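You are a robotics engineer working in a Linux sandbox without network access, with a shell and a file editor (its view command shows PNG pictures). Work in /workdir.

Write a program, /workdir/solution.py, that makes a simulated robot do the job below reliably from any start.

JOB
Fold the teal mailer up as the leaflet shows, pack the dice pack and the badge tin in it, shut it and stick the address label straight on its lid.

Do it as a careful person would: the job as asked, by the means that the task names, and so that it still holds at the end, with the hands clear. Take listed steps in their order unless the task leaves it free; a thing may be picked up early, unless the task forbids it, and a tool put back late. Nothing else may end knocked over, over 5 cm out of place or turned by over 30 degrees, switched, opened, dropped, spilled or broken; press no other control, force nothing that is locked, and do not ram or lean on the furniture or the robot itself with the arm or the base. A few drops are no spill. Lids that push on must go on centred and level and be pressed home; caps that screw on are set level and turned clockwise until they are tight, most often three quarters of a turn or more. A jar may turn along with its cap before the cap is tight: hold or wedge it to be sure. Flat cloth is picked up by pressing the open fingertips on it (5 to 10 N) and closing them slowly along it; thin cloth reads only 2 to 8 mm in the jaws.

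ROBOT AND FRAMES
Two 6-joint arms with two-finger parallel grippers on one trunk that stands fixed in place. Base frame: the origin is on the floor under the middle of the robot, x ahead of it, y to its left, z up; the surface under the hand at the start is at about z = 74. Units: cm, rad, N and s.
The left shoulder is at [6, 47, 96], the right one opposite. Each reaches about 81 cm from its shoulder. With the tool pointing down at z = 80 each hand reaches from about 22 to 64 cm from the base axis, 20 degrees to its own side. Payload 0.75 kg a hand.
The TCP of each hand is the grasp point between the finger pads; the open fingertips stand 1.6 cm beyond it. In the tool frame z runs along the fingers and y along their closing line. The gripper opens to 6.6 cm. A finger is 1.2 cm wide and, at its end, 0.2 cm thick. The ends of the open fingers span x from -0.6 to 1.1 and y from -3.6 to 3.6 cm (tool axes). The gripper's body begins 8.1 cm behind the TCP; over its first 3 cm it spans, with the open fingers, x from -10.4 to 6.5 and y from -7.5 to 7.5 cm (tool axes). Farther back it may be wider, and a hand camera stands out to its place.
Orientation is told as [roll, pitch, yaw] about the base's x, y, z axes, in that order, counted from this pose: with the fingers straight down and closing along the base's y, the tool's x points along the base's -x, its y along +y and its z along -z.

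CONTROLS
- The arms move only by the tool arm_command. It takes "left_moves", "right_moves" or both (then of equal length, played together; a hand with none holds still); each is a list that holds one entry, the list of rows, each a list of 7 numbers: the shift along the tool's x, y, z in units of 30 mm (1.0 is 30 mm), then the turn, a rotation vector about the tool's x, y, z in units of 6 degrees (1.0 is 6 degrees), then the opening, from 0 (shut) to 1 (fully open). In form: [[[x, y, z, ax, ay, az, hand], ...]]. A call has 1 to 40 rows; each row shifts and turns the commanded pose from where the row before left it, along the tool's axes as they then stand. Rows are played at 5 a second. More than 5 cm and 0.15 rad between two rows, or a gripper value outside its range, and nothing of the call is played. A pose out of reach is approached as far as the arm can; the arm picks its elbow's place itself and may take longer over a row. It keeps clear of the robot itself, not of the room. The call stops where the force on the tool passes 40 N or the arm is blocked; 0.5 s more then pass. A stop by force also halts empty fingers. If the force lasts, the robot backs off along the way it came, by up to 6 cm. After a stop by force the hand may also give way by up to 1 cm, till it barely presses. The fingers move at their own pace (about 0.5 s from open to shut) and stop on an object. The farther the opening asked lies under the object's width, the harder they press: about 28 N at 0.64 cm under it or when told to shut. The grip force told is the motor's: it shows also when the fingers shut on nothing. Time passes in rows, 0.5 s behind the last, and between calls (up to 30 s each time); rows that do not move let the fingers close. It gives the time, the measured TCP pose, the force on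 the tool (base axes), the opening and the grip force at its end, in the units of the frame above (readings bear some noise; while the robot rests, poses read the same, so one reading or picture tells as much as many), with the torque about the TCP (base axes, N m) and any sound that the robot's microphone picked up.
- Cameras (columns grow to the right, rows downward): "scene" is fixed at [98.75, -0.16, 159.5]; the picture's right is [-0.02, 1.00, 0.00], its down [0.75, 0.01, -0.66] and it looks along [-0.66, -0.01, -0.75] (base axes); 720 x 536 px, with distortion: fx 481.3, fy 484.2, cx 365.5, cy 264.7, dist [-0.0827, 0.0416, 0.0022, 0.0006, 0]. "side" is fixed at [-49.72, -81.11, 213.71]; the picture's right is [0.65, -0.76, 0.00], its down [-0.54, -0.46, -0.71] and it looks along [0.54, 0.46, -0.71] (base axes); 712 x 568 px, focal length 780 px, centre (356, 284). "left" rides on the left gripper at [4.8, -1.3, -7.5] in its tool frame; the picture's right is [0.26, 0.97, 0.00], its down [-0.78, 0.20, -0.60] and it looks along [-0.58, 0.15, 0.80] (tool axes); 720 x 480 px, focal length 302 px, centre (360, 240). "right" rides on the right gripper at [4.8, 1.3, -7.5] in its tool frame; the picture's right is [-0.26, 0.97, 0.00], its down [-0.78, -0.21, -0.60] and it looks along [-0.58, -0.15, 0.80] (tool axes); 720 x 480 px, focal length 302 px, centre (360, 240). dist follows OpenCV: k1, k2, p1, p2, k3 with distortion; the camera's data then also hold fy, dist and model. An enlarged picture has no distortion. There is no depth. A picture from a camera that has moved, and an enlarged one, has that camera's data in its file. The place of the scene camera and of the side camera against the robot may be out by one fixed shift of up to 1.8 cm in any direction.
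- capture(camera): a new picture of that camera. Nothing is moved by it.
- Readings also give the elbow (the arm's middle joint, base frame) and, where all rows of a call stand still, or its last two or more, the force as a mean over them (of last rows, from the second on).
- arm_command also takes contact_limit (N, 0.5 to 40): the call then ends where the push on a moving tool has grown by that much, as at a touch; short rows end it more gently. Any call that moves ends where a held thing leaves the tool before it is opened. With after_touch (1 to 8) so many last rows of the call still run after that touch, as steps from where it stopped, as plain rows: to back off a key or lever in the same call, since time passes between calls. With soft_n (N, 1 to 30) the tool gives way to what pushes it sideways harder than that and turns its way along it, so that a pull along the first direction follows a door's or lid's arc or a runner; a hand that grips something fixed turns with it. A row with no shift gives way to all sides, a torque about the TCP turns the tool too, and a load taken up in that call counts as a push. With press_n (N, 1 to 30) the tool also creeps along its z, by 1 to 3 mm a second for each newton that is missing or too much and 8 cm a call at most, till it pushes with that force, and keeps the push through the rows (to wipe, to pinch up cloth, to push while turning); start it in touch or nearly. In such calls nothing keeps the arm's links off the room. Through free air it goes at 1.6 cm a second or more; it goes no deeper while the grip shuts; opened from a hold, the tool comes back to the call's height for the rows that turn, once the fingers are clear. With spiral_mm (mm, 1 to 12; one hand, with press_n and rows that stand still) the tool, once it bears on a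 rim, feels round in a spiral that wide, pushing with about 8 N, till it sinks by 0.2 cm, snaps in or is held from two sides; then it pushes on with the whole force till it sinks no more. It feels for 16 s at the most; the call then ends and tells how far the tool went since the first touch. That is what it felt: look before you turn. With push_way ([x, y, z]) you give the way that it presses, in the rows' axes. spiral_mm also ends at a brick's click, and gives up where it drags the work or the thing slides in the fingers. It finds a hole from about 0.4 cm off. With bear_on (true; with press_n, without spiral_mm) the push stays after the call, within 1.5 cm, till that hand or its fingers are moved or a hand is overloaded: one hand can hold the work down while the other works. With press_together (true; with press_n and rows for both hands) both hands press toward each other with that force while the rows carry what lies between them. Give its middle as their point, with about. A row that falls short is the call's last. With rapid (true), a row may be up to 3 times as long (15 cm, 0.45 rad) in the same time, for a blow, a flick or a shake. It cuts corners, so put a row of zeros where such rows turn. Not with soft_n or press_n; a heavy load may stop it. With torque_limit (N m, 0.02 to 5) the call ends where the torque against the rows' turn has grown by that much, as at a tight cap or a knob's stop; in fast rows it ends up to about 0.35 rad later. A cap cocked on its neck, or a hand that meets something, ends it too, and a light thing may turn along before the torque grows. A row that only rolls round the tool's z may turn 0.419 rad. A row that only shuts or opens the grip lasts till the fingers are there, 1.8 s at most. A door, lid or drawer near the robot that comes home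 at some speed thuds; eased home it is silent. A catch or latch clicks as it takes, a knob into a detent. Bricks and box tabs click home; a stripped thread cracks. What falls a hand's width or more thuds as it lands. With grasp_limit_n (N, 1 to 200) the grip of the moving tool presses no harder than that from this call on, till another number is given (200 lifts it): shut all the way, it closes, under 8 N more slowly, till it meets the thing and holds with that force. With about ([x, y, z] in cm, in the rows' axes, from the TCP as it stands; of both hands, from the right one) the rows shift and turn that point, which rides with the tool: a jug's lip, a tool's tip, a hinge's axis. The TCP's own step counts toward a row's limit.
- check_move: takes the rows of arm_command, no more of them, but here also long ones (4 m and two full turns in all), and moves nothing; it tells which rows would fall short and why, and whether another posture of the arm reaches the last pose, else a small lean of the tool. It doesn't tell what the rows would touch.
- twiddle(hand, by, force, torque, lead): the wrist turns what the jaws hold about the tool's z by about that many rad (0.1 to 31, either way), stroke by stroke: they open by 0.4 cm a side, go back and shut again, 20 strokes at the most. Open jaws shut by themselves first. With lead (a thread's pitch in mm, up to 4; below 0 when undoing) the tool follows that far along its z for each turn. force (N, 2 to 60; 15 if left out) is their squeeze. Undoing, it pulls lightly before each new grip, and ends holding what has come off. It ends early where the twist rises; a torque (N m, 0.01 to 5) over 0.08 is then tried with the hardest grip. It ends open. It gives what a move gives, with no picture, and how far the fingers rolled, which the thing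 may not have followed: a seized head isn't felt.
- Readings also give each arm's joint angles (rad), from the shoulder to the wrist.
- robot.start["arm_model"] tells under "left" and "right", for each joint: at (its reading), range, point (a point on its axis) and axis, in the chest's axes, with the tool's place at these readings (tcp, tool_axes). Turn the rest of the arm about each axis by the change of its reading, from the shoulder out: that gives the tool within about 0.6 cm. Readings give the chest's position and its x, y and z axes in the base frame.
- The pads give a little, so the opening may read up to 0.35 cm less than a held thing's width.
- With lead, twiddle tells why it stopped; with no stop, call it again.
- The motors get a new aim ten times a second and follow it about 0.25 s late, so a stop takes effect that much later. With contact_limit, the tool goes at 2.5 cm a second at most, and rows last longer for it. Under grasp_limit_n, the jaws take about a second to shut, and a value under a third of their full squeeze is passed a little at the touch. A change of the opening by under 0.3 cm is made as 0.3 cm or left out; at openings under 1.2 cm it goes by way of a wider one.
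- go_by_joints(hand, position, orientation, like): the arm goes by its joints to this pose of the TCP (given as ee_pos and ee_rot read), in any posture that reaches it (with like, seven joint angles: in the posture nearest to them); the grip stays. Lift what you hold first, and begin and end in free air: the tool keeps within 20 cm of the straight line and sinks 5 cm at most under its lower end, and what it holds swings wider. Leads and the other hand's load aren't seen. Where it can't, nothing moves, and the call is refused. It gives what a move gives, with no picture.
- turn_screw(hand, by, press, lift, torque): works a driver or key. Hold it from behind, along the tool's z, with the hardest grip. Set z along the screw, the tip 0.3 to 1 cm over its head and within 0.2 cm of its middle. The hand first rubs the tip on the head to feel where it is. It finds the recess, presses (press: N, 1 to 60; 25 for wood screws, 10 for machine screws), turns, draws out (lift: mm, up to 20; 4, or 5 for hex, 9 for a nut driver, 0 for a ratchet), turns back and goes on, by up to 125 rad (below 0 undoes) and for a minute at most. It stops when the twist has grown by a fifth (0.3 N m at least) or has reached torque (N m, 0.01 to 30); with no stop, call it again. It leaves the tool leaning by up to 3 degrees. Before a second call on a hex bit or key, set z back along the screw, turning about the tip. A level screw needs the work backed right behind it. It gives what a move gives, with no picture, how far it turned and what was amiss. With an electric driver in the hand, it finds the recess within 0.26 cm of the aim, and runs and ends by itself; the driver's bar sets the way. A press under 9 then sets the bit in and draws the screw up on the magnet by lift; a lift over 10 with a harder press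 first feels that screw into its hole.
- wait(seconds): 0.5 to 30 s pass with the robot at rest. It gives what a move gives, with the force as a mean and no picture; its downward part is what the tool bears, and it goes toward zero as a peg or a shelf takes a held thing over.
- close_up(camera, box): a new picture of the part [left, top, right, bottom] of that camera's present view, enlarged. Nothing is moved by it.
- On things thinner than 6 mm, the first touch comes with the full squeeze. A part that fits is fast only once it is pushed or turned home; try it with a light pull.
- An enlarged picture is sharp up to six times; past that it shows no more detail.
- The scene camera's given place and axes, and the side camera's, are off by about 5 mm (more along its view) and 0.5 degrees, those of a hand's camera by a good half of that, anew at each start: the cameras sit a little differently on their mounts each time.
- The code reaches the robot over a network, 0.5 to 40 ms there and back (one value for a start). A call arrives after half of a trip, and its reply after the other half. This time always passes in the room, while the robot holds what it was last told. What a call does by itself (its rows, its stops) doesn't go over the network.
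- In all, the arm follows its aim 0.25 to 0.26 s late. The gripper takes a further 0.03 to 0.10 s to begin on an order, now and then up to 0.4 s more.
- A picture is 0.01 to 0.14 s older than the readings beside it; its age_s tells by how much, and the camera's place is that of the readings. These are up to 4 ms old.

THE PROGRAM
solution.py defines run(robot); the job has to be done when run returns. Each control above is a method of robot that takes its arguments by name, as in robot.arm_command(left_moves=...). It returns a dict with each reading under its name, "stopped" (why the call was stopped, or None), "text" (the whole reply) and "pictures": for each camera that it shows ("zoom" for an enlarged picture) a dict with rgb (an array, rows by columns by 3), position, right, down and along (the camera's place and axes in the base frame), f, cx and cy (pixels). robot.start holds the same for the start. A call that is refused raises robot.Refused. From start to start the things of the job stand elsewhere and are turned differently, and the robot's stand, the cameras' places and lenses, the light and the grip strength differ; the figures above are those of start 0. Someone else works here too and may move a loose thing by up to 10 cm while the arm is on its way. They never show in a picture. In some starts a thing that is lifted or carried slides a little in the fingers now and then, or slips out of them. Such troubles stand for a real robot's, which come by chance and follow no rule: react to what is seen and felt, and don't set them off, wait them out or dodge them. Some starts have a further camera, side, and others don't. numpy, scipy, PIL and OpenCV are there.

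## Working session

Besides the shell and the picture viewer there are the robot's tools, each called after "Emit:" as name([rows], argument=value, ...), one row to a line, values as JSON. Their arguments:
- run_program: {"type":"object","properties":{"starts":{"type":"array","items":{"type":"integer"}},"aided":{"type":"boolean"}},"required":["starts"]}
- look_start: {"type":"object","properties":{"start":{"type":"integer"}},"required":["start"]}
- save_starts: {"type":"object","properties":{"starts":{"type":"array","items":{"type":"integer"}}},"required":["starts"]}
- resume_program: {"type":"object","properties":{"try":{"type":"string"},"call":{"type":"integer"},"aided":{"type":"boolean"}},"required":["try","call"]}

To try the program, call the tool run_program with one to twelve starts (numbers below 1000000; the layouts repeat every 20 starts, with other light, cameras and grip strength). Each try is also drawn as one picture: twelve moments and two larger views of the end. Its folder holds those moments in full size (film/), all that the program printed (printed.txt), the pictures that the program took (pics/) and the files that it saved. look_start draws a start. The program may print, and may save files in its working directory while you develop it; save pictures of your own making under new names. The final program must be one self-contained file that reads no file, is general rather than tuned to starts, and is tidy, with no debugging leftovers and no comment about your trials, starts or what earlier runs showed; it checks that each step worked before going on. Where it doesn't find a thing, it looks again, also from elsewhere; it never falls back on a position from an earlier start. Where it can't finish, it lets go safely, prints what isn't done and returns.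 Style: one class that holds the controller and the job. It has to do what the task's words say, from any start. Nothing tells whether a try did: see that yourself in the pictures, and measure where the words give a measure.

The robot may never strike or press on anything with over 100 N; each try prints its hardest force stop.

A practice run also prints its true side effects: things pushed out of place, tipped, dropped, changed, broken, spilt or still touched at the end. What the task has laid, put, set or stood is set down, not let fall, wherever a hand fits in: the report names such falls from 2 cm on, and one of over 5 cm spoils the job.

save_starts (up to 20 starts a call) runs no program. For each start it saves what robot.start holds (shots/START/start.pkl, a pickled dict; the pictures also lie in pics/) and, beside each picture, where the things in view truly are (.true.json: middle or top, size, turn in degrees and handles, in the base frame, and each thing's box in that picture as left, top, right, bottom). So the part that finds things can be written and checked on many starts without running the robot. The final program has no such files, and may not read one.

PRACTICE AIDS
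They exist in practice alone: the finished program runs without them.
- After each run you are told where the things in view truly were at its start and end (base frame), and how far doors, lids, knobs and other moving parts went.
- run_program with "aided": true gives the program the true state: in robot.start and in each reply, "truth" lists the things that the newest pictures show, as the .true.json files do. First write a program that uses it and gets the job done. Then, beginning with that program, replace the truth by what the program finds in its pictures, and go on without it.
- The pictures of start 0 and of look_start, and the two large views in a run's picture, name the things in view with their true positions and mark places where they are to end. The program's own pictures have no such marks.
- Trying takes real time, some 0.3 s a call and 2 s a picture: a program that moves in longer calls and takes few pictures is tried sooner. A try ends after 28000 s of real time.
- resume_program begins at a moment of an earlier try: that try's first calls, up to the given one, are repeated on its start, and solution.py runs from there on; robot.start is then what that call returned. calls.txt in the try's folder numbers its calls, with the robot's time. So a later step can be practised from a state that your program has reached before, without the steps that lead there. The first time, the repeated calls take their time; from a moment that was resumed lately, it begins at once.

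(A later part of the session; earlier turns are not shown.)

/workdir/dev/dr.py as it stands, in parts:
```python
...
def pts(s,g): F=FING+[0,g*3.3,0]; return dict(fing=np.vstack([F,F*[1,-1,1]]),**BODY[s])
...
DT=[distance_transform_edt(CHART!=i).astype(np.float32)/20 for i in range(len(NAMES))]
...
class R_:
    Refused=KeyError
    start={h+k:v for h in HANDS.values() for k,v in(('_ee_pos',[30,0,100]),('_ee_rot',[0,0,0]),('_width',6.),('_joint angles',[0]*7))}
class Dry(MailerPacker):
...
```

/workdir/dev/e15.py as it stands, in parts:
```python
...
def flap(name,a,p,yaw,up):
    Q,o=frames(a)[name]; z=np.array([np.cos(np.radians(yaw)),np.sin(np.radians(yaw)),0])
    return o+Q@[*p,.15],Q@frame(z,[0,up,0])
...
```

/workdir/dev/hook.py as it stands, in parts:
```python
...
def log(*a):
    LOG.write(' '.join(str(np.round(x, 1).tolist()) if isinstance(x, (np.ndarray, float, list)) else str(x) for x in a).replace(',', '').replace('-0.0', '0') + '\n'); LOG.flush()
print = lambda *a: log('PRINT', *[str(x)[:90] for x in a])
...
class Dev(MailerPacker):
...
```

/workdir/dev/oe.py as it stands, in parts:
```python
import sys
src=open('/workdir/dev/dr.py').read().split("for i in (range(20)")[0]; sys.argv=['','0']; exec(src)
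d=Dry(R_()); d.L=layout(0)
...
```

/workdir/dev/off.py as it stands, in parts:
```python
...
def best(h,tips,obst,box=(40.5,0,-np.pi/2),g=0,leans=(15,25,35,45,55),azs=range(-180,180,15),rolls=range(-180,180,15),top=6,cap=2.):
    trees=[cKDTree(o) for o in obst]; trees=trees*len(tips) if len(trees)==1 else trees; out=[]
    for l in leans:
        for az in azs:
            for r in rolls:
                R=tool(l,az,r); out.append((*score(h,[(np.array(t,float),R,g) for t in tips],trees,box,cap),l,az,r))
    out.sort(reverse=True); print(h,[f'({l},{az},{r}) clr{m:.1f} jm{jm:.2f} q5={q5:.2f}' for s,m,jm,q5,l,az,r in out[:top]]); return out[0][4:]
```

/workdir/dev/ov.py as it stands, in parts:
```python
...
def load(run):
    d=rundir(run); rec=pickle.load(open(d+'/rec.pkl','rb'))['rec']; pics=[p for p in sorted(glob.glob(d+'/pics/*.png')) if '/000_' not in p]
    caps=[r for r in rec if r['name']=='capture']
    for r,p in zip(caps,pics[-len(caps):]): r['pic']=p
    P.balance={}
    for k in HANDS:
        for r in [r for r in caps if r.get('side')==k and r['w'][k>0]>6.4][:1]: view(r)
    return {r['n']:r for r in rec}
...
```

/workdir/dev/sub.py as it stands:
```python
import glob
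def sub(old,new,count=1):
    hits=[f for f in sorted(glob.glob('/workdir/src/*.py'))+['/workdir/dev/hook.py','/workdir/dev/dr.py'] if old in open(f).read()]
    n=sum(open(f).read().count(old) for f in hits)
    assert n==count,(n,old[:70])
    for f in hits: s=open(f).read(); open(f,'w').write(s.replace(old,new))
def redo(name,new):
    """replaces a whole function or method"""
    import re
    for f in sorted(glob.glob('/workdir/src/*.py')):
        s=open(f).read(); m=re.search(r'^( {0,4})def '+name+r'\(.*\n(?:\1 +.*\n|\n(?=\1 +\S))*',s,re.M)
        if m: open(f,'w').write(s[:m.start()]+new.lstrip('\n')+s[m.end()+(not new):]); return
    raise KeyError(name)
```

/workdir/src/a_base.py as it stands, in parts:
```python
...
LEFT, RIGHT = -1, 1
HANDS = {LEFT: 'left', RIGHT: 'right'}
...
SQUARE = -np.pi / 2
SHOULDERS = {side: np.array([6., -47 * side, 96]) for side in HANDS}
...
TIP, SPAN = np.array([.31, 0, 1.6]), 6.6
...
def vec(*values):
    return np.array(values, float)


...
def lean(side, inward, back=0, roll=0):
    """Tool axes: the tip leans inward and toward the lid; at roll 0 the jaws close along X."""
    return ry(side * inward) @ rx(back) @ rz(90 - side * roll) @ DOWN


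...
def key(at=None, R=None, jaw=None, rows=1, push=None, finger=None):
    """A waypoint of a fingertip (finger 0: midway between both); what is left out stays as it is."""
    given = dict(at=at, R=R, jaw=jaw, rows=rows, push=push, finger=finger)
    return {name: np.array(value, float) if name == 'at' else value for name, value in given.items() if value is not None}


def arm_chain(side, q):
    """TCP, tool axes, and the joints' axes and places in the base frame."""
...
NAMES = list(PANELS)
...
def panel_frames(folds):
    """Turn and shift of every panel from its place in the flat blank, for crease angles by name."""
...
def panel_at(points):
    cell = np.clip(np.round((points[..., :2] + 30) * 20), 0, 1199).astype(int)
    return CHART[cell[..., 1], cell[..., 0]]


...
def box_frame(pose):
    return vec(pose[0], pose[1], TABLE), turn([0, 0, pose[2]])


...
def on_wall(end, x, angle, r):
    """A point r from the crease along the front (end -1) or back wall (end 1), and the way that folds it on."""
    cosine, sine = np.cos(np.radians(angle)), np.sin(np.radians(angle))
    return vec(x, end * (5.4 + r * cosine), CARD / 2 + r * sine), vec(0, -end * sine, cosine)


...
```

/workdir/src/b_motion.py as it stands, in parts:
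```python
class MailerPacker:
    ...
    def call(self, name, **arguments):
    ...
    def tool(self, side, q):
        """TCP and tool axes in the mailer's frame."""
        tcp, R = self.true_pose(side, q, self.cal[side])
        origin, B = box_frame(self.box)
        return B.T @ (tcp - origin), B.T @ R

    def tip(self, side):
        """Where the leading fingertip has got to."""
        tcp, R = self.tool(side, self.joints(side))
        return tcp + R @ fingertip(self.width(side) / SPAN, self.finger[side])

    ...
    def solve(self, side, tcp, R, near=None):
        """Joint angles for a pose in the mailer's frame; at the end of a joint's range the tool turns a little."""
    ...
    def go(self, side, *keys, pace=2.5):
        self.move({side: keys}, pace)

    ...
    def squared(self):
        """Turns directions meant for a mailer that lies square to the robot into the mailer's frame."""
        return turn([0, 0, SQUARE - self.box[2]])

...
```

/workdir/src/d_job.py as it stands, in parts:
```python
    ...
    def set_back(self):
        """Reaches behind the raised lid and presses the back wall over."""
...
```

```bash
cd /workdir && for s in 55 63; do dev/l 098_start$s 3 4 | cut -c1-150; done; dev/l 098_start57 3 3 | cut -c1-150; grep -h "raise_back" runs/08[06]_*/log.txt | cut -d'|' -f2 | cut -c1-40 | tr '\n' ';'; dev/rd 098_start63 80 110 L | cut -c1-100
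```

```text
/workdir/runs/098_start55
== 3 folding the back wall @94 t=182 cpu=31
118 raise_back [0 0.0 -0.1] 364 95 3 | bw 62/62 l -0/1 lbe -2/0 rbe -2/0
125 drag [0 0 -0.1] 381 95 3 | bw 58/62 l -1/1 lbe -4/0 rbe -1/0
141 set_back [-0.1 0.0 -0.1] 435 96 2 | bw 91/93 l -23/-61 lbe -43/-40 rbe -45/-40
== 4 folding the front wall @141 t=321 cpu=46
148 drag [0.1 -0.1 -0.5] 413 94 4 | bw 85/93
164 raise_front [-0.1 -0.1 0.3] 398 97 2 | fw 18/18 bw 85/87 l -27/-29 lfe 20/22
184 set_front [0.0 -0.1 -0.4] 542 98 5 | fw 93/93 lfe -28/-32 rfe -31/-32
/workdir/runs/098_start63
== 3 folding the back wall @59 t=117 cpu=29
83 raise_back [0.0 -0.1 0.2] 344 94 3 | bw 65/50 l 0/1 lbe -2/0 rbe -2/0
90 drag [0.0 -0.1 -0.3] 349 92 3 | bw 63/50 l -2/1 lbe -1/0 rbe -1/0
109 set_back [0 0 0.0] 391 96 2 | bw 93/95 l -24/-59 lbe -46/-79 rbe -48/-45
== 4 folding the front wall @109 t=260 cpu=44
116 drag [0 -0.1 0.1] 368 93 2 | bw 88/95 lbe -49/-45
133 raise_front [0.0 -0.1 0] 371 96 2 | fw 17/18 bw 87/90 l -25/-29 lfe 23/21
154 set_front [0 0 0.4] 514 97 6 | fw 93/94 lfe -29/-35 rfe -32/-35
/workdir/runs/098_start57
== 3 folding the back wall @58 t=114 cpu=28
73 raise_back [0 0.0 0.1] 489 97 3 | bw 0/-0 l -1/0 lbe -0/0 rbe -1/0
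97 raise_back [0.0 0.0 0.2] 350 93 2 | bw 62/48 l -0/1 lbe -3/0 rbe -0/0
108 drag [0 -0.1 0.7] 365 94 3 | bw 59/48 l -0/1 lbe -3/0 rbe -1/0
122 set_back [-0.1 0.0 0.2] 437 95 3 | bw 95/96 l 3/3 lbe -41/-37 rbe -42/-37
 bw 65/48 l -0/1 lbe -2/0 rbe -2/0; bw 61/61 l 2/2 lbe 0/0 rbe -1/0; bw 63/50 l 2/3 lbe -3/0 rbe -2/0; bw 63/47 l 0/2 lbe -2/0 rbe -2/0; bw 64/49 l 1/3 lbe -2/0 rbe -2/0; bw 64/48 l -0/2 lbe -0/0 rbe 1/0; bw 60/62 l 3/1 lbe -5/0 rbe -0/0; bw 64/47 l 1/2 lbe -0/0 rbe -1/0; bw 59/50 l 6/9 lbe -3/0 rbe -2/0; bw 63/49 l 2/3 lbe -3/0 rbe -1/0; bw 65/47 l -1/2 lbe -3/0 rbe -0/0; bw 64/48 l -2/0 lbe -2/0 rbe -3/0; bw 64/50 l 0/1 lbe -1/0 rbe -2/0; bw 64/47 l 0/1 lbe -2/0 rbe -2/0; bw 64/48 l 0/1 lbe -3/0 rbe -1/0; bw 64/48 l 1/2 lbe -0/0 rbe 1/0;80 unpin 198 | L w6.57 F 7 -5 -3 @ -15.1 -6.4 15.9 e 0.2 -0.1 -0.1
81 swing 199 | L w6.57 F 8 -5 -2 @ -15.2 -6.4 15.9 e 0.1 -0.0 -0.1
84 swing 207 | L w0.00 F -6 5 1 @ -16.0 -2.6 7.7 e -0.0 -0.1 -0.3
85 drag 209 | L w0.00 F 0 0 15 @ -15.8 -2.5 0.3 e 0.2 0.0 -0.1
86 drag 210 | L w0.00 F -10 4 15 @ -15.7 1.3 0.3 e 0.1 -0.1 -0.0
87 drag 213 | L w0.00 F 8 -7 -5 @ -17.7 -3.4 8.2 e 0.2 0.1 -0.2
88 swing 215 | L w6.60 F 9 -6 -2 @ -14.9 -7.0 15.9 e 0.1 0.0 -0.1
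91 swing 222 | L w6.60 F 5 -4 -4 @ -15.1 -6.8 15.8 e 0.0 -0.1 -0.2
92 pin 224 | L w6.60 F 5 -4 -4 @ -15.1 -6.8 15.9 e 0.0 -0.1 -0.1
93 set_back 233 | L w0.00 F -0 14 24 @ -4.5 2.2 4.3 e -0.5 0.8 1.1
94 squash 235 | L w0.00 F 3 12 29 @ -4.5 1.7 3.7 e -0.5 0.7 1.1
95 squash 237 | L w0.00 F -4 16 27 @ -4.6 1.6 3.4 e -0.6 0.6 0.8
96 squash 238 | L w0.00 F 6 8 25 @ -4.7 1.5 3.1 e -0.7 0.5 0.6
97 squash 240 | L w0.00 F 0 11 20 @ -4.8 1.2 2.7 e -0.8 0.2 0.1
98 squash 241 | L w0.00 F 2 10 20 @ -4.8 1.1 2.3 e -0.8 0.2 -0.0
99 squash 243 | L w0.00 F 10 5 22 @ -4.8 1.1 2.3 e -0.8 0.3 0.3
100 squash 244 | L w0.00 F 7 9 24 @ -4.8 1.0 2.2 e -0.8 0.3 0.2
101 squash 246 | L w0.00 F 8 7 26 @ -4.8 1.0 2.2 e -0.8 0.3 0.4
102 squash 247 | L w0.00 F 1 13 27 @ -4.8 1.1 2.2 e -0.8 0.4 0.3
103 squash 249 | L w0.00 F 7 8 28 @ -4.9 1.0 2.1 e -0.9 0.3 0.2
104 wait 250 | L w0.00 F 8 7 28 @ -4.9 1.0 2.1 e -0.9 0.3 0.2
105 set_back 256 | L w0.00 F 10 -2 -3 @ -20.7 -2.1 16.7 e 0.3 -0.1 -0.3
106 unpin 258 | L w0.00 F 9 -4 -4 @ -20.7 -2.2 16.7 e 0.3 -0.2 -0.3
107 swing 260 | L w6.58 F 10 -6 -3 @ -14.9 -6.9 15.8 e 0.2 -0.1 -0.2
110 swing 267 | L w0.00 F -8 7 1 @ -15.9 -2.5 7.9 e 0.1 -0.0 -0.1
```

```bash
cd /workdir && dev/rd 098_start63 91 105 R | cut -c1-100 | head -5; python3 - <<'E'
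import pickle
for r in ('098_start55','098_start63','098_start57','098_start60','098_start56'):
    d=pickle.load(open('runs/'+r+'/rec.pkl','rb'))
    for k,m in d['marks'].items():
        if isinstance(k,str) and d['marks'][3]['n']<m['n']<=d['marks'][4]['n']: print(r,k,(m['box']*[1,1,57.3]).round(1),m['T']['teal mailer']['centre'])
E
PEEK=set_back,5,scene dev/mk 3 3 098_start63 s90
```

```text
91 swing 222 | R w0.00 F -9 -5 1 @ 21.8 -2.2 7.5 e -0.0 -0.2 -0.0
92 pin 224 | R w0.00 F -3 -1 20 @ 17.9 -0.2 0.2 e 0.1 -0.2 -0.1
93 set_back 233 | R w0.00 F -1 -3 24 @ 18.1 -0.1 0.2 e 0.3 -0.1 -0.1
94 squash 235 | R w0.00 F -2 -2 23 @ 18.1 -0.1 0.2 e 0.3 -0.1 -0.1
95 squash 237 | R w0.00 F -2 -3 24 @ 18.1 -0.1 0.2 e 0.3 -0.1 -0.1
098_start55 s118 [ 32.    1.8 -93.9] [30.9, 2.0, 74.2]
098_start55 s125 [ 35.1   1.7 -90.9] [34.0, 1.9, 74.2]
098_start55 s141 [ 35.7   1.5 -92.9] [34.7, 1.7, 74.1]
098_start63 s83 [ 31.7   2.  -88. ] [31.4, 2.0, 74.1]
098_start63 s90 [ 34.8   1.9 -89.5] [34.5, 1.9, 74.2]
098_start63 s109 [ 35.4   1.9 -91.2] [35.1, 1.8, 74.2]
098_start57 s73 [ 32.1   2.  -88. ] [31.8, 1.7, 74.2]
098_start57 s97 [ 31.6   1.8 -88.9] [31.3, 1.6, 74.2]
098_start57 s108 [ 35.    2.  -89.4] [34.7, 1.8, 74.2]
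098_start57 s122 [ 34.9   2.1 -88.9] [34.7, 1.9, 74.1]
098_start60 s89 [ 31.4   1.7 -89.5] [31.3, 1.8, 74.1]
098_start60 s96 [ 34.9   2.  -89.7] [34.8, 2.2, 74.2]
098_start60 s110 [ 34.7   2.1 -89.1] [34.6, 2.2, 74.1]
098_start56 s82 [ 32.1   2.5 -91.1] [32.3, 2.5, 74.2]
098_start56 s92 [ 35.1   2.2 -89.8] [35.2, 2.1, 74.2]
098_start56 s105 [ 34.8   2.2 -88.8] [34.9, 2.2, 74.1]
098_start63 call 90
```

Emit:
resume_program(try="098_start63", call=90, aided=true)

```text
start 63: the program ran to its end; ended at 271 s after 56 calls; force stops 0; side effects: none; picture: runs/099_start63/film.png
truly, at the start (base frame, cm): teal mailer middle [28.5, 1.1, 74.1], turned -72.0 degrees; dice pack middle [57.3, 46.5, 74.9], turned -69.0 degrees; teal mailer inside top [28.9, 1.2, 74.3], turned -72.0 degrees; badge tin middle [42.8, 43.5, 74.8], turned -7.0 degrees; address label middle [38.6, -39.0, 81.5], turned -59.0 degrees; teal mailer left lid wing middle [41.0, 16.1, 74.1], turned to 0.0 degrees (shut 90.0, open 0.0); teal mailer left back ear middle [32.8, 14.5, 74.1], turned to 0.0 degrees (shut 90.0, open 0.0); teal mailer right outer wall middle [32.4, -10.6, 74.1], turned to -0.0 degrees (shut 90.0, open 0.0); teal mailer front wall middle [20.6, -1.5, 74.1], turned to 0.0 degrees (shut 90.0, open 0.0); teal mailer right front ear middle [24.3, -12.3, 74.1], turned to -0.0 degrees (shut 90.0, open 0.0); teal mailer right wall top middle [33.4, -13.7, 74.1], turned to 0.0 degrees (shut 90.0, open 0.0); teal mailer left inner wall middle [22.6, 19.0, 74.1], turned to 0.0 degrees (shut 90.0, open 0.0); teal mailer back wall middle [36.5, 3.7, 74.1], turned to -0.0 degrees (shut 90.0, open 0.0); teal mailer right back ear middle [39.9, -7.1, 74.1],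 turned to 0.0 degrees (shut 90.0, open 0.0); teal mailer left wall top middle [23.6, 15.9, 74.1], turned to 0.0 degrees (shut 90.0, open 0.0); teal mailer right inner wall middle [34.4, -16.8, 74.1], turned to 0.0 degrees (shut 90.0, open 0.0)
truly, at the end (base frame, cm): teal mailer middle [34.1, 2.0, 74.1], turned -88.0 degrees; dice pack middle [57.3, 46.5, 74.9], turned -69.0 degrees; teal mailer inside top [34.5, 2.0, 74.3], turned -88.0 degrees; badge tin middle [42.8, 43.5, 74.8], turned -7.0 degrees; address label middle [38.6, -39.0, 81.5], turned -59.0 degrees; teal mailer left lid wing middle [37.9, 12.5, 85.3], turned to 2.7 degrees (shut 90.0, open 0.0); teal mailer right lid wing middle [38.7, -8.2, 85.3], turned to 0.4 degrees (shut 90.0, open 0.0); teal mailer tuck flap middle [37.5, 2.1, 93.0], turned to -0.1 degrees (shut 90.0, open 0.0); teal mailer left inner wall middle [33.4, 20.8, 74.2], turned to 0.5 degrees (shut 90.0, open 0.0); label feeder middle [42.8, -36.5, 77.7], turned -59.0 degrees; teal mailer left wall top middle [33.5, 17.6, 74.2], turned to -0.3 degrees (shut 90.0, open 0.0); teal mailer left back ear middle [40.3, 13.1, 77.1], turned to -37.6 degrees (shut 90.0, open 0.0); teal mailer right inner wall middle [34.7, -16.8, 74.1], turned to 0.2 degrees (shut 90.0, open 0.0); teal mailer left outer wall middle [33.7, 14.3, 74.2], turned to 0.3 degrees (shut 90.0, open 0.0); teal mailer lid middle [38.3, 2.2, 85.2], turned to 0.4 degrees (shut 90.0, open 0.0); teal mailer right wall top middle [34.6, -13.5, 74.2], turned to -0.3 degrees (shut 90.0, open 0.0)
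truly, parts that move: teal mailer left lid wing turns from 90 (shut) to 0 (open) degrees: 0 at the start, -4.1 to 39.8 on the way, 2.7 at the end; teal mailer left back ear turns from 90 (shut) to 0 (open) degrees: 0 at the start, -75.7 to 0.2 on the way, -37.6 at the end; teal mailer right outer wall turns from 90 (shut) to 0 (open) degrees: -0 at the start, -3.3 to 0.3 on the way, 0 at the end; teal mailer front wall turns from 90 (shut) to 0 (open) degrees: 0 at the start, 0 to 1.2 on the way, 1 at the end; teal mailer right front ear turns from 90 (shut) to 0 (open) degrees: -0 at the start, -0 to 1.3 on the way, 1.3 at the end; teal mailer right wall top turns from 90 (shut) to 0 (open) degrees: 0 at the start, -0.8 to 1.4 on the way, -0.3 at the end; teal mailer left inner wall turns from 90 (shut) to 0 (open) degrees: 0 at the start, 0 to 0.8 on the way, 0.5 at the end; teal mailer back wall turns from 90 (shut) to 0 (open) degrees: -0 at the start, -0.1 to 161.8 on the way, 95.8 at the end
```

```bash
cd /workdir && dev/l | cut -c1-160 | head -30; ls runs/099_start63/pics | head -40 | tr '\n' ' '
```

```text
/workdir/runs/099_start63
== 3 folding the back wall @90 t=215 cpu=0
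93 L [-21.0 0.5 16.5] [-0.1 0.1 -0.2] 0.00 [-9 2 0] bw=61 
95 L [-20.3 12.8 15.1] [0 0.1 -0.1] 0.00 [-11 2 2] 
97 L [-12.8 17.6 13.5] [0.2 0 -0.1] 0.00 [-14 5 3] 
99 L [-5.6 13.5 13.0] [-0.1 0.1 -0.1] 0.00 [16 -6 -5] bw=68 
101 L [-4.3 5.4 13.1] [0 0.2 0.0] 0.00 [-7 4 -4] bw=93 l=3 
103 L [-4.0 1.9 8.3] [0.0 0.3 0] 0.00 [-8 8 2] bw=116 
105 L [-3.9 1.6 4.1] [0.1 -0.3 0.4] 0.00 [-10 13 14] lbe=-3 bw=138 rbe=-3 l=2 
107 L [-3.8 1.7 3.7] [0.2 0.2 0.4] 0.00 [6 -1 13] lbe=-8 bw=141 rbe=-8 
109 L [-3.7 1.3 3.3] [0.3 0.1 0.4] 0.00 [8 -2 16] lbe=-18 bw=145 rbe=-18 
111 L [-3.7 1.2 3.1] [0.3 0.2 0.6] 0.00 [8 -2 17] lbe=-26 bw=148 rbe=-26 
113 L [-3.7 1.1 3.0] [0.3 0.1 0.4] 0.00 [11 -4 16] lbe=-32 bw=150 rbe=-32 
115 L [-3.8 1.0 2.8] [0.2 0.0 0.3] 0.00 [11 -5 15] lbe=-40 bw=152 rbe=-40 
117 L [-3.8 0.7 2.6] [0.2 -0.2 0.2] 0.00 [13 -8 12] lbe=-52 bw=155 rbe=-52 
119 L [-3.8 0.4 2.0] [0.2 -0.4 0] 0.00 [12 -6 13] lbe=-71 bw=161 rbe=-71 
122 L [-3.9 1.8 6.0] [0.1 0.4 0.1] 0.00 [10 -8 -7] lbe=-38 bw=122 rbe=-38 
124 L [-4.7 7.3 14.1] [-0.2 0.1 0.1] 0.00 [-13 10 0] bw=96 
126 L [-10.7 13.9 14.7] [0 0.1 0.1] 0.00 [17 -8 -2] 
128 L [-20.2 11.7 16.1] [0 0.1 0.1] 0.00 [14 -2 -4] 
130 L [-20.7 0.1 16.7] [0.2 -0.1 -0.1] 0.00 [11 -4 -2] 
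132 L [-20.7 -2.1 17.0] [0.3 -0.1 0] 0.00 [9 -2 -2] 
134 R [17.7 -0.2 1.3] [-0.1 -0.2 0.0] 0.00 [3 2 -7] 
136 R [21.6 -2.1 7.4] [-0.2 -0.1 0.1] 0.00 [8 7 -7] 
140 set_back [-0.1 0.0 0.0] 406 95 3 | bw 95/96 l 1/0 lbe -41/-38 rbe -41/-38
PRINT The mailer is folded packed shut and labelled.
END 146 t 270.8
112_right.json 112_right.png 117_scene.json 117_scene.png 119_scene.json 119_scene.png 121_scene.json 121_scene.png 123_scene.json 123_scene.png 125_scene.json 125_scene.png 127_scene.json 127_scene.png 129_scene.json 129_scene.png 131_scene.json 131_scene.png 133_scene.json 133_scene.png 135_scene.json 135_scene.png 137_scene.json 137_scene.png 139_scene.json 139_scene.png 141_scene.json 141_scene.png 143_scene.json 143_scene.png 146_scene.json 146_scene.png 148_scene.json 148_scene.png 150_scene.json 150_scene.png 152_scene.json 152_scene.png 154_scene.json 154_scene.png 
```

```bash
cd /workdir && cat > dev/x10.py <<'E'

def _sq(s, *a):
    s.call('close_up', camera='scene', box=[230, 150, 500, 350]); s.call('capture', camera='right'); s.call('capture', camera='left')
    log('L', s.tip(LEFT), 'R', s.tip(RIGHT), {k: round(v) for k, v in s.TF.items() if abs(v) > 2})
    raise KeyError('stop')
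Dev.squash = _sq
E
X=x10 dev/mk 3 3 098_start63 s90
```

```text
098_start63 call 90
```

Emit:
resume_program(try="098_start63", call=90, aided=true)

```text
start 63: the program ran to its end; ended at 228 s after 6 calls; force stops 0; side effects: mailer lid is still touched; mailer flap is still touched; mailer right inner is still touched; picture: runs/100_start63/film.png
truly, at the start (base frame, cm): teal mailer middle [28.5, 1.1, 74.1], turned -72.0 degrees; dice pack middle [57.3, 46.5, 74.9], turned -69.0 degrees; teal mailer inside top [28.9, 1.2, 74.3], turned -72.0 degrees; badge tin middle [42.8, 43.5, 74.8], turned -7.0 degrees; address label middle [38.6, -39.0, 81.5], turned -59.0 degrees; teal mailer left lid wing middle [41.0, 16.1, 74.1], turned to 0.0 degrees (shut 90.0, open 0.0); teal mailer left back ear middle [32.8, 14.5, 74.1], turned to 0.0 degrees (shut 90.0, open 0.0); teal mailer right outer wall middle [32.4, -10.6, 74.1], turned to -0.0 degrees (shut 90.0, open 0.0); teal mailer front wall middle [20.6, -1.5, 74.1], turned to 0.0 degrees (shut 90.0, open 0.0); teal mailer right front ear middle [24.3, -12.3, 74.1], turned to -0.0 degrees (shut 90.0, open 0.0); teal mailer right wall top middle [33.4, -13.7, 74.1], turned to 0.0 degrees (shut 90.0, open 0.0); teal mailer left inner wall middle [22.6, 19.0, 74.1], turned to 0.0 degrees (shut 90.0, open 0.0); teal mailer back wall middle [36.5, 3.7, 74.1], turned to -0.0 degrees (shut 90.0, open 0.0); teal mailer right back ear middle [39.9, -7.1, 74.1], turned to 0.0 degrees (shut 90.0, open 0.0); teal mailer left wall top middle [23.6, 15.9, 74.1], turned to 0.0 degrees (shut 90.0, open 0.0); teal mailer right inner wall middle [34.4, -16.8, 74.1], turned to 0.0 degrees (shut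 90.0, open 0.0)
truly, at the end (base frame, cm): teal mailer middle [35.0, 1.7, 74.1], turned -91.0 degrees; dice pack middle [57.3, 46.5, 74.9], turned -69.0 degrees; teal mailer inside top [35.4, 1.7, 74.3], turned -91.0 degrees; badge tin middle [42.8, 43.5, 74.8], turned -7.0 degrees; address label middle [38.6, -39.0, 81.5], turned -59.0 degrees; teal mailer right inner wall middle [34.8, -17.2, 74.1], turned to 0.7 degrees (shut 90.0, open 0.0); teal mailer right wall top middle [34.8, -13.9, 74.1], turned to -0.6 degrees (shut 90.0, open 0.0); teal mailer right outer wall middle [34.8, -10.6, 74.1], turned to 0.0 degrees (shut 90.0, open 0.0); teal mailer left lid wing middle [34.5, 12.0, 83.0], turned to 2.7 degrees (shut 90.0, open 0.0); teal mailer back wall middle [38.1, 1.6, 76.0], turned to 140.7 degrees (shut 90.0, open 0.0); teal mailer left back ear middle [38.6, 13.0, 76.1], turned to -6.5 degrees (shut 90.0, open 0.0); teal mailer lid middle [34.5, 1.7, 83.0], turned to -35.9 degrees (shut 90.0, open 0.0); teal mailer right back ear middle [38.3, -9.7, 76.1], turned to -6.5 degrees (shut 90.0, open 0.0); teal mailer left outer wall middle [35.2, 14.0, 74.2], turned to 0.1 degrees (shut 90.0, open 0.0); teal mailer right lid wing middle [34.3, -8.7, 83.0], turned to 0.4 degrees (shut 90.0, open 0.0); teal mailer right front ear middle [26.6, -9.6, 74.3], turned to 1.3 degrees (shut 90.0, open 0.0)
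truly, parts that move: teal mailer left lid wing turns from 90 (shut) to 0 (open) degrees: 0 at the start, 0 to 2.7 on the way, 2.7 at the end; teal mailer left back ear turns from 90 (shut) to 0 (open) degrees: 0 at the start, -6.5 to 0.1 on the way, -6.5 at the end; teal mailer right outer wall turns from 90 (shut) to 0 (open) degrees: -0 at the start, -0 to -0 on the way, 0 at the end; teal mailer front wall turns from 90 (shut) to 0 (open) degrees: 0 at the start, 0 to 0 on the way, 0 at the end; teal mailer right front ear turns from 90 (shut) to 0 (open) degrees: -0 at the start, -0 to 1.3 on the way, 1.3 at the end; teal mailer right wall top turns from 90 (shut) to 0 (open) degrees: 0 at the start, -0.6 to 0 on the way, -0.6 at the end; teal mailer left inner wall turns from 90 (shut) to 0 (open) degrees: 0 at the start, 0 to 0.8 on the way, 0.8 at the end; teal mailer back wall turns from 90 (shut) to 0 (open) degrees: -0 at the start, -0 to 140.7 on the way, 140.7 at the end
```

```bash
cd /workdir && dev/l | cut -c1-200 | head -4; ls runs/100_start63/pics | tr '\n' ' '; python3 - <<'E'
import glob,cv2,numpy as np
f=sorted(glob.glob('/workdir/runs/100_start63/pics/*.png'))[-3:]
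im=[cv2.imread(x) for x in f]
im=[cv2.resize(i,(int(i.shape[1]*400/i.shape[0]),400)) for i in im]
cv2.imwrite('/workdir/v/a.png',np.hstack(im)); print(f)
E
```

```text
/workdir/runs/100_start63
== 3 folding the back wall @90 t=215 cpu=0
L [-4.5 2.1 4.2] R [18.1 0.1 0.2] {'left back ear': -6 'left wing': 3 'back': 141 'right back ear': -6 'lid': -36}
EXC ~~~~^^^^^^^^^^^^^^^^^^^^^^^^^^^^^^^^^^^^^^^^^^^^
113_right.json 113_right.png 118_zoom.json 118_zoom.png 119_right.json 119_right.png 120_left.json 120_left.png ['/workdir/runs/100_start63/pics/118_zoom.png', '/workdir/runs/100_start63/pics/119_right.png', '/workdir/runs/100_start63/pics/120_left.png']
```

View /workdir/v/a.png

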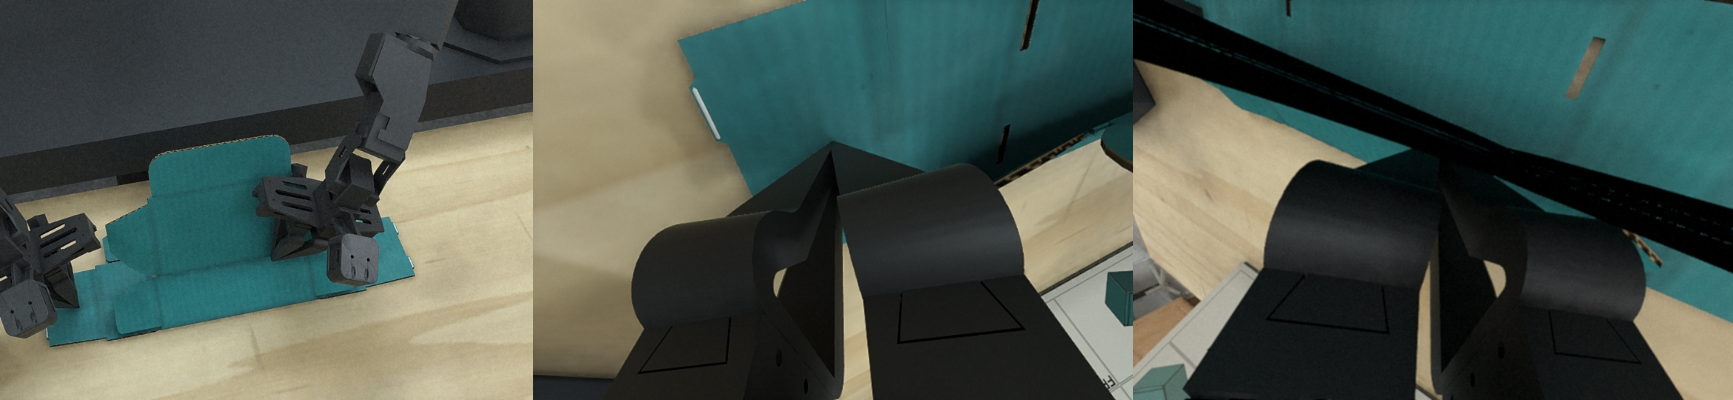

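```bash
cd /workdir
cat > dev/sb.py <<'E'
# set_back: wall angle as pushed by the finger, and clearance of the other hand parts to lid/tuck/wing
import sys; sys.argv=['x','none']
src=open('/workdir/dev/dr.py').read(); exec(src[:src.index('BUSY=')])
class R_:
    start={h+k:v for h in HANDS.values() for k,v in(('_ee_pos',[30,0,100]),('_ee_rot',[0,0,0]),('_width',6.),('_joint angles',[0]*7))}
def clear(P,folds,names):
    T,S=panel_frames(folds); best=(9,'')
    for n in names:
        i=NAMES.index(n); L=(P-S[i])@T[i]; c=np.clip(np.round((L[:,:2]+30)*20),0,1199).astype(int)
        d=np.hypot(DT[i][c[:,1],c[:,0]],np.maximum(abs(L[:,2]-.15)-.15,0)); j=d.argmin()
        if d[j]<best[0]: best=(round(float(d[j]),1),n[:6]+('(front)' if L[j,2]>.15 else ''))
    return best
class D(MailerPacker):
    def joints(s,side): return s.aim.get(side,np.zeros(6))
    def pin(s,*a): pass
    def unpin(s): pass
    def stand_by(s,*a): pass
    def squash(s,*a): s.rest=96; s.go(LEFT,key(on_wall(1,-4,158,5)[0]))
    def play(s,steps):
        for i,(q,g,push,f) in enumerate(steps[LEFT]):
            s.aim[LEFT],s.jaw[LEFT]=q,g; p,R=s.tool(LEFT,q); W={k:P@R.T+p for k,P in pts(LEFT,g).items()}
            F=W['fing']; r=np.hypot(F[:,1]-5.4,F[:,2]); a=np.degrees(np.arctan2(F[:,2]-.15,F[:,1]-5.4))
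            on=panel_at(np.c_[F[:,0],5.4+r])>=0
            ang=max(s.rest,a[on].max()+1 if on.any() and (p+R@TIP)[0]>-14 else 0)
            fo={'back':ang,'lid':2}; X=W['big']@box_frame(s.box)[1].T+box_frame(s.box)[0]
            c={k:clear(W[k],fo,['lid','tuck','left wing','back']) for k in ('cam','rail','big','body')}
            wr=np.linalg.norm(arm_chain(LEFT,q)[3][3]-SHOULDERS[LEFT])
            if i%2==0: print((p+R@TIP).round(1),'wall %.0f'%ang,'reach %.0f'%wr,'q5 %.1f'%q[4],'leaf %.0f'%(59.6+.575*(X[:,2]-74)-X[:,0]).min(),*['%s %s %s'%(k,*v) for k,v in c.items() if v[0]<2.5])
P=D(R_); P.box=vec(35,2,SQUARE); P.rest=P.folds['back']=float(os.environ.get('BACK',62))
Q=P.squared(); at,R=vec(-15,-7,16),lean(LEFT,40,3); P.aim[LEFT]=P.solve(LEFT,at-R@TIP,R); P.set_back()
E
python3 dev/sb.py | sed -n 6,34p
```

```text
[-20.2  13.5  15.1] wall 62 reach 44 q5 1.0 leaf 12
[-20.   18.   14.5] wall 62 reach 48 q5 1.1 leaf 7
[-15.3  18.   13.8] wall 62 reach 49 q5 1.0 leaf 6
[-10.7  18.   13.2] wall 62 reach 51 q5 1.0 leaf 6
[-6.  18.  12.5] wall 62 reach 53 q5 0.9 leaf 6
[-5.5 13.5 13. ] wall 68 reach 49 q5 0.9 leaf 10
[-5.   9.  13.5] wall 84 reach 45 q5 0.8 leaf 15
[-4.5  6.5 13.3] wall 92 reach 46 q5 0.8 leaf 17 cam 1.6 tuck
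[-4.  4. 13.] wall 99 reach 48 q5 0.9 leaf 19 cam 1.1 tuck
[-4.   2.4  9.9] wall 110 reach 46 q5 0.8 leaf 19 cam 0.1 tuck(front)
[-4.   1.6  8.3] wall 117 reach 46 q5 0.8 leaf 19 cam 0.4 tuck
[-4.   1.7  4.9] wall 128 reach 46 q5 0.8 leaf 17 cam 1.7 left w
[-4.   1.8  4.1] wall 132 reach 46 q5 0.7 leaf 17 cam 2.2 left w
[-4.   1.7  3.5] wall 136 reach 46 q5 0.7 leaf 16
[-4.   1.5  3.2] wall 140 reach 46 q5 0.7 leaf 17
[-4.   0.8  2. ] wall 153 reach 45 q5 0.7 leaf 17
[-4.   1.6  3.4] wall 138 reach 46 q5 0.7 leaf 17
[-4.   1.4  5.9] wall 126 reach 46 q5 0.8 leaf 18 cam 1.5 lid
[-4.   3.2  9.9] wall 106 reach 48 q5 0.9 leaf 19 cam 0.0 tuck(front)
[-4.  5. 14.] wall 96 reach 50 q5 1.0 leaf 19 cam 1.7 tuck
[-5.   9.4 14. ] wall 96 reach 53 q5 1.1 leaf 15
[-6.  13.8 13.9] wall 96 reach 56 q5 1.2 leaf 10
[-10.7  13.8  14.6] wall 96 reach 51 q5 1.1 leaf 11
[-15.3  13.8  15.3] wall 96 reach 48 q5 1.0 leaf 11
[-20.   13.8  15.9] wall 96 reach 45 q5 1.1 leaf 12
[-20.3   9.3  16.2] wall 96 reach 41 q5 1.0 leaf 17
[-20.6   4.8  16.5] wall 96 reach 37 q5 0.9 leaf 22
[-20.9   0.3  16.8] wall 96 reach 33 q5 0.9 leaf 27
```

```bash
cd /workdir && python3 - <<'E'
import sys; sys.path.insert(0,'dev')
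from sub import *
redo('set_back','''    def set_back(self):
        """Reaches behind the raised lid and presses the back wall over; the hand's camera passes wide of the tuck flap."""
        def wall(angle, r=5, force=0, rows=1, hand=(28, -8)):
            at, way = on_wall(1, -4, angle, r)
            return key(at, lean(LEFT, *hand), push=way * force, rows=rows)

        def behind(angle):
            at = on_wall(1, -6, angle, 14)[0] + [0, 6, 0]
            return [key((-21, -2, 17), lean(LEFT, 40), 0), key(at + [-14, 0, 2], lean(LEFT, 50)), key(at, lean(LEFT, 50, -6))]

        over = [key((-5, 8, 13), lean(LEFT, 50, -22)), wall(105, 11, hand=(48, -26)), wall(118, 8, hand=(40, -22))]
        self.pin(17.8, 0, lean(RIGHT, 22), 16)
        self.go(LEFT, *behind(self.folds['back']), *over, wall(128, 6, 1.5), wall(135, 5, 2.5, 3), wall(142, 5, 4, 3))
        self.squash(1, -4, 5)
        self.go(LEFT, wall(140), wall(128, 6), *over[::-1], *behind(80)[::-1])
        self.unpin()
        self.stand_by(*HANDS)
        self.folds.update({'back': 94, 'left back ear': -38, 'right back ear': -38})
''')
E
python3 dev/sb.py | sed -n 8,36p; echo; BACK=84 python3 dev/sb.py | sed -n 4,16p
```

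```text
[-15.3  18.   13.8] wall 62 reach 50 q5 1.1 leaf 6
[-10.7  18.   13.2] wall 62 reach 52 q5 1.1 leaf 5
[-6.  18.  12.5] wall 62 reach 55 q5 1.1 leaf 4
[-5.6 14.  12.7] wall 64 reach 53 q5 1.2 leaf 7
[-5.2 10.  12.9] wall 76 reach 52 q5 1.2 leaf 10
[-4.7  6.2 12.3] wall 89 reach 51 q5 1.2 leaf 12
[-4.   2.6 10.8] wall 106 reach 49 q5 1.2 leaf 14
[-4.   1.6  7.2] wall 118 reach 48 q5 1.1 leaf 15 cam 2.4 left w
[-4.   1.7  6. ] wall 123 reach 47 q5 0.9 leaf 16 cam 1.9 left w
[-4.   1.7  4.9] wall 128 reach 46 q5 0.8 leaf 17 cam 1.7 left w
[-4.   1.8  4.1] wall 132 reach 46 q5 0.7 leaf 17 cam 2.2 left w
[-4.   1.7  3.5] wall 136 reach 46 q5 0.7 leaf 16
[-4.   1.5  3.2] wall 140 reach 46 q5 0.7 leaf 17
[-4.   0.8  2. ] wall 153 reach 45 q5 0.7 leaf 17
[-4.   1.6  3.4] wall 138 reach 46 q5 0.7 leaf 17
[-4.   1.7  5.5] wall 125 reach 46 q5 0.8 leaf 17 cam 1.8 left w
[-4.   1.7  6.6] wall 120 reach 48 q5 1.0 leaf 15 cam 2.2 left w
[-4.   2.1  9. ] wall 111 reach 49 q5 1.1 leaf 15
[-4.3  4.4 11.5] wall 97 reach 50 q5 1.2 leaf 13
[-5.  8. 13.] wall 96 reach 52 q5 1.3 leaf 11
[-5.7 11.9 13.6] wall 96 reach 51 q5 1.1 leaf 10
[-8.3 13.8 14.3] wall 96 reach 50 q5 1.0 leaf 10
[-13.   13.8  14.9] wall 96 reach 47 q5 1.0 leaf 11
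[-17.7  13.8  15.6] wall 96 reach 45 q5 1.0 leaf 11
[-20.1  11.6  16.1] wall 96 reach 43 q5 1.0 leaf 14
[-20.4   7.   16.4] wall 96 reach 39 q5 1.0 leaf 19
[-20.7   2.5  16.7] wall 96 reach 35 q5 0.9 leaf 24
[-21.  -2.  17.] wall 96 reach 31 q5 0.8 leaf 29

[-20.5   5.4  16.5] wall 84 reach 37 q5 0.9 leaf 21
[-20.2  10.4  16.2] wall 84 reach 42 q5 1.0 leaf 16
[-17.7  12.9  15.7] wall 84 reach 45 q5 1.0 leaf 12
[-13.   12.9  15.1] wall 84 reach 47 q5 1.0 leaf 12
[-8.3 12.9 14.4] wall 84 reach 49 q5 1.0 leaf 11
[-5.7 11.2 13.7] wall 84 reach 51 q5 1.1 leaf 11
[-5.  8. 13.] wall 84 reach 52 q5 1.3 leaf 11
[-4.3  4.4 11.5] wall 97 reach 50 q5 1.2 leaf 13
[-4.   2.1  9. ] wall 111 reach 49 q5 1.1 leaf 15
[-4.   1.7  6.6] wall 120 reach 48 q5 1.0 leaf 15 cam 2.2 left w
[-4.   1.7  5.5] wall 125 reach 46 q5 0.8 leaf 17 cam 1.8 left w
[-4.   1.8  4.5] wall 130 reach 46 q5 0.8 leaf 17 cam 2.0 left w
[-4.   1.9  3.7] wall 134 reach 46 q5 0.7 leaf 16
```

```bash
cd /workdir && ls && ls dev src && cat dev/mk && wc -l src/*
```

```text
cal.pkl
dev
fit0.py
fit1.py
fit2.py
geo.py
pics
rect.py
runs
shots
solution.py
src
start0
t.py
v
dev:
b.py
dr.py
dry.py
e1.py
e10.py
e11.py
e12.py
e13.py
e14.py
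e15.py
e16.py
e17.py
e18.py
e19.py
e2.py
e20.py
e21.py
e22.py
e3.py
e4.py
e5.py
e6.py
e7.py
e8.py
e9.py
geom.py
hook.py
kin.py
l
lib0.py
lib1.py
lib2.py
m
mk
model.py
oe.py
off.py
ov.py
rd
reg.py
s
sb.py
st.py
sub.py
t1.py
t2.py
t3.py
t4.py
t5.py
t6.py
t7.py
t8.py
t9.py
vt.py
x1.py
x10.py
x2.py
x9.py
zz.py

src:
a_base.py
b_motion.py
c_vision.py
d_job.py
#!/usr/bin/env python3
# mk final | mk [first last [run]]  (run: resume from that run's mark of stage first)
import sys,glob,pickle,base64
src=''.join(open(f).read() for f in sorted(glob.glob('/workdir/src/*.py')))
import os
a=sys.argv[1:]; peek=[int(x) if x.isdigit() else x for x in os.environ.get('PEEK','').split(',') if x]
if a!=['final']:
    first,last=(int(a[0]),int(a[1])) if a else (0,99); st=''
    if len(a)>2:
        d=glob.glob(f'/workdir/runs/{a[2]}*')[0]; m=pickle.load(open(d+'/rec.pkl','rb'))['marks'][a[3] if len(a)>3 else first]; st=base64.b64encode(pickle.dumps(m)).decode(); print(d.split('/')[-1],'call',m['n'])
    src+=open('/workdir/dev/hook.py').read()+f'\nSTATE={st!r}\nFIRST,LAST,VERBOSE={first},{last},0\nPEEK={peek!r}\n'
if os.environ.get('X') and a!=['final']: src+=open('/workdir/dev/'+os.environ['X']+'.py').read()
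open('/workdir/solution.py','w').write(src); compile(src,'solution.py','exec')
  361 src/a_base.py
  225 src/b_motion.py
  270 src/c_vision.py
  754 src/d_job.py
 1610 total
```

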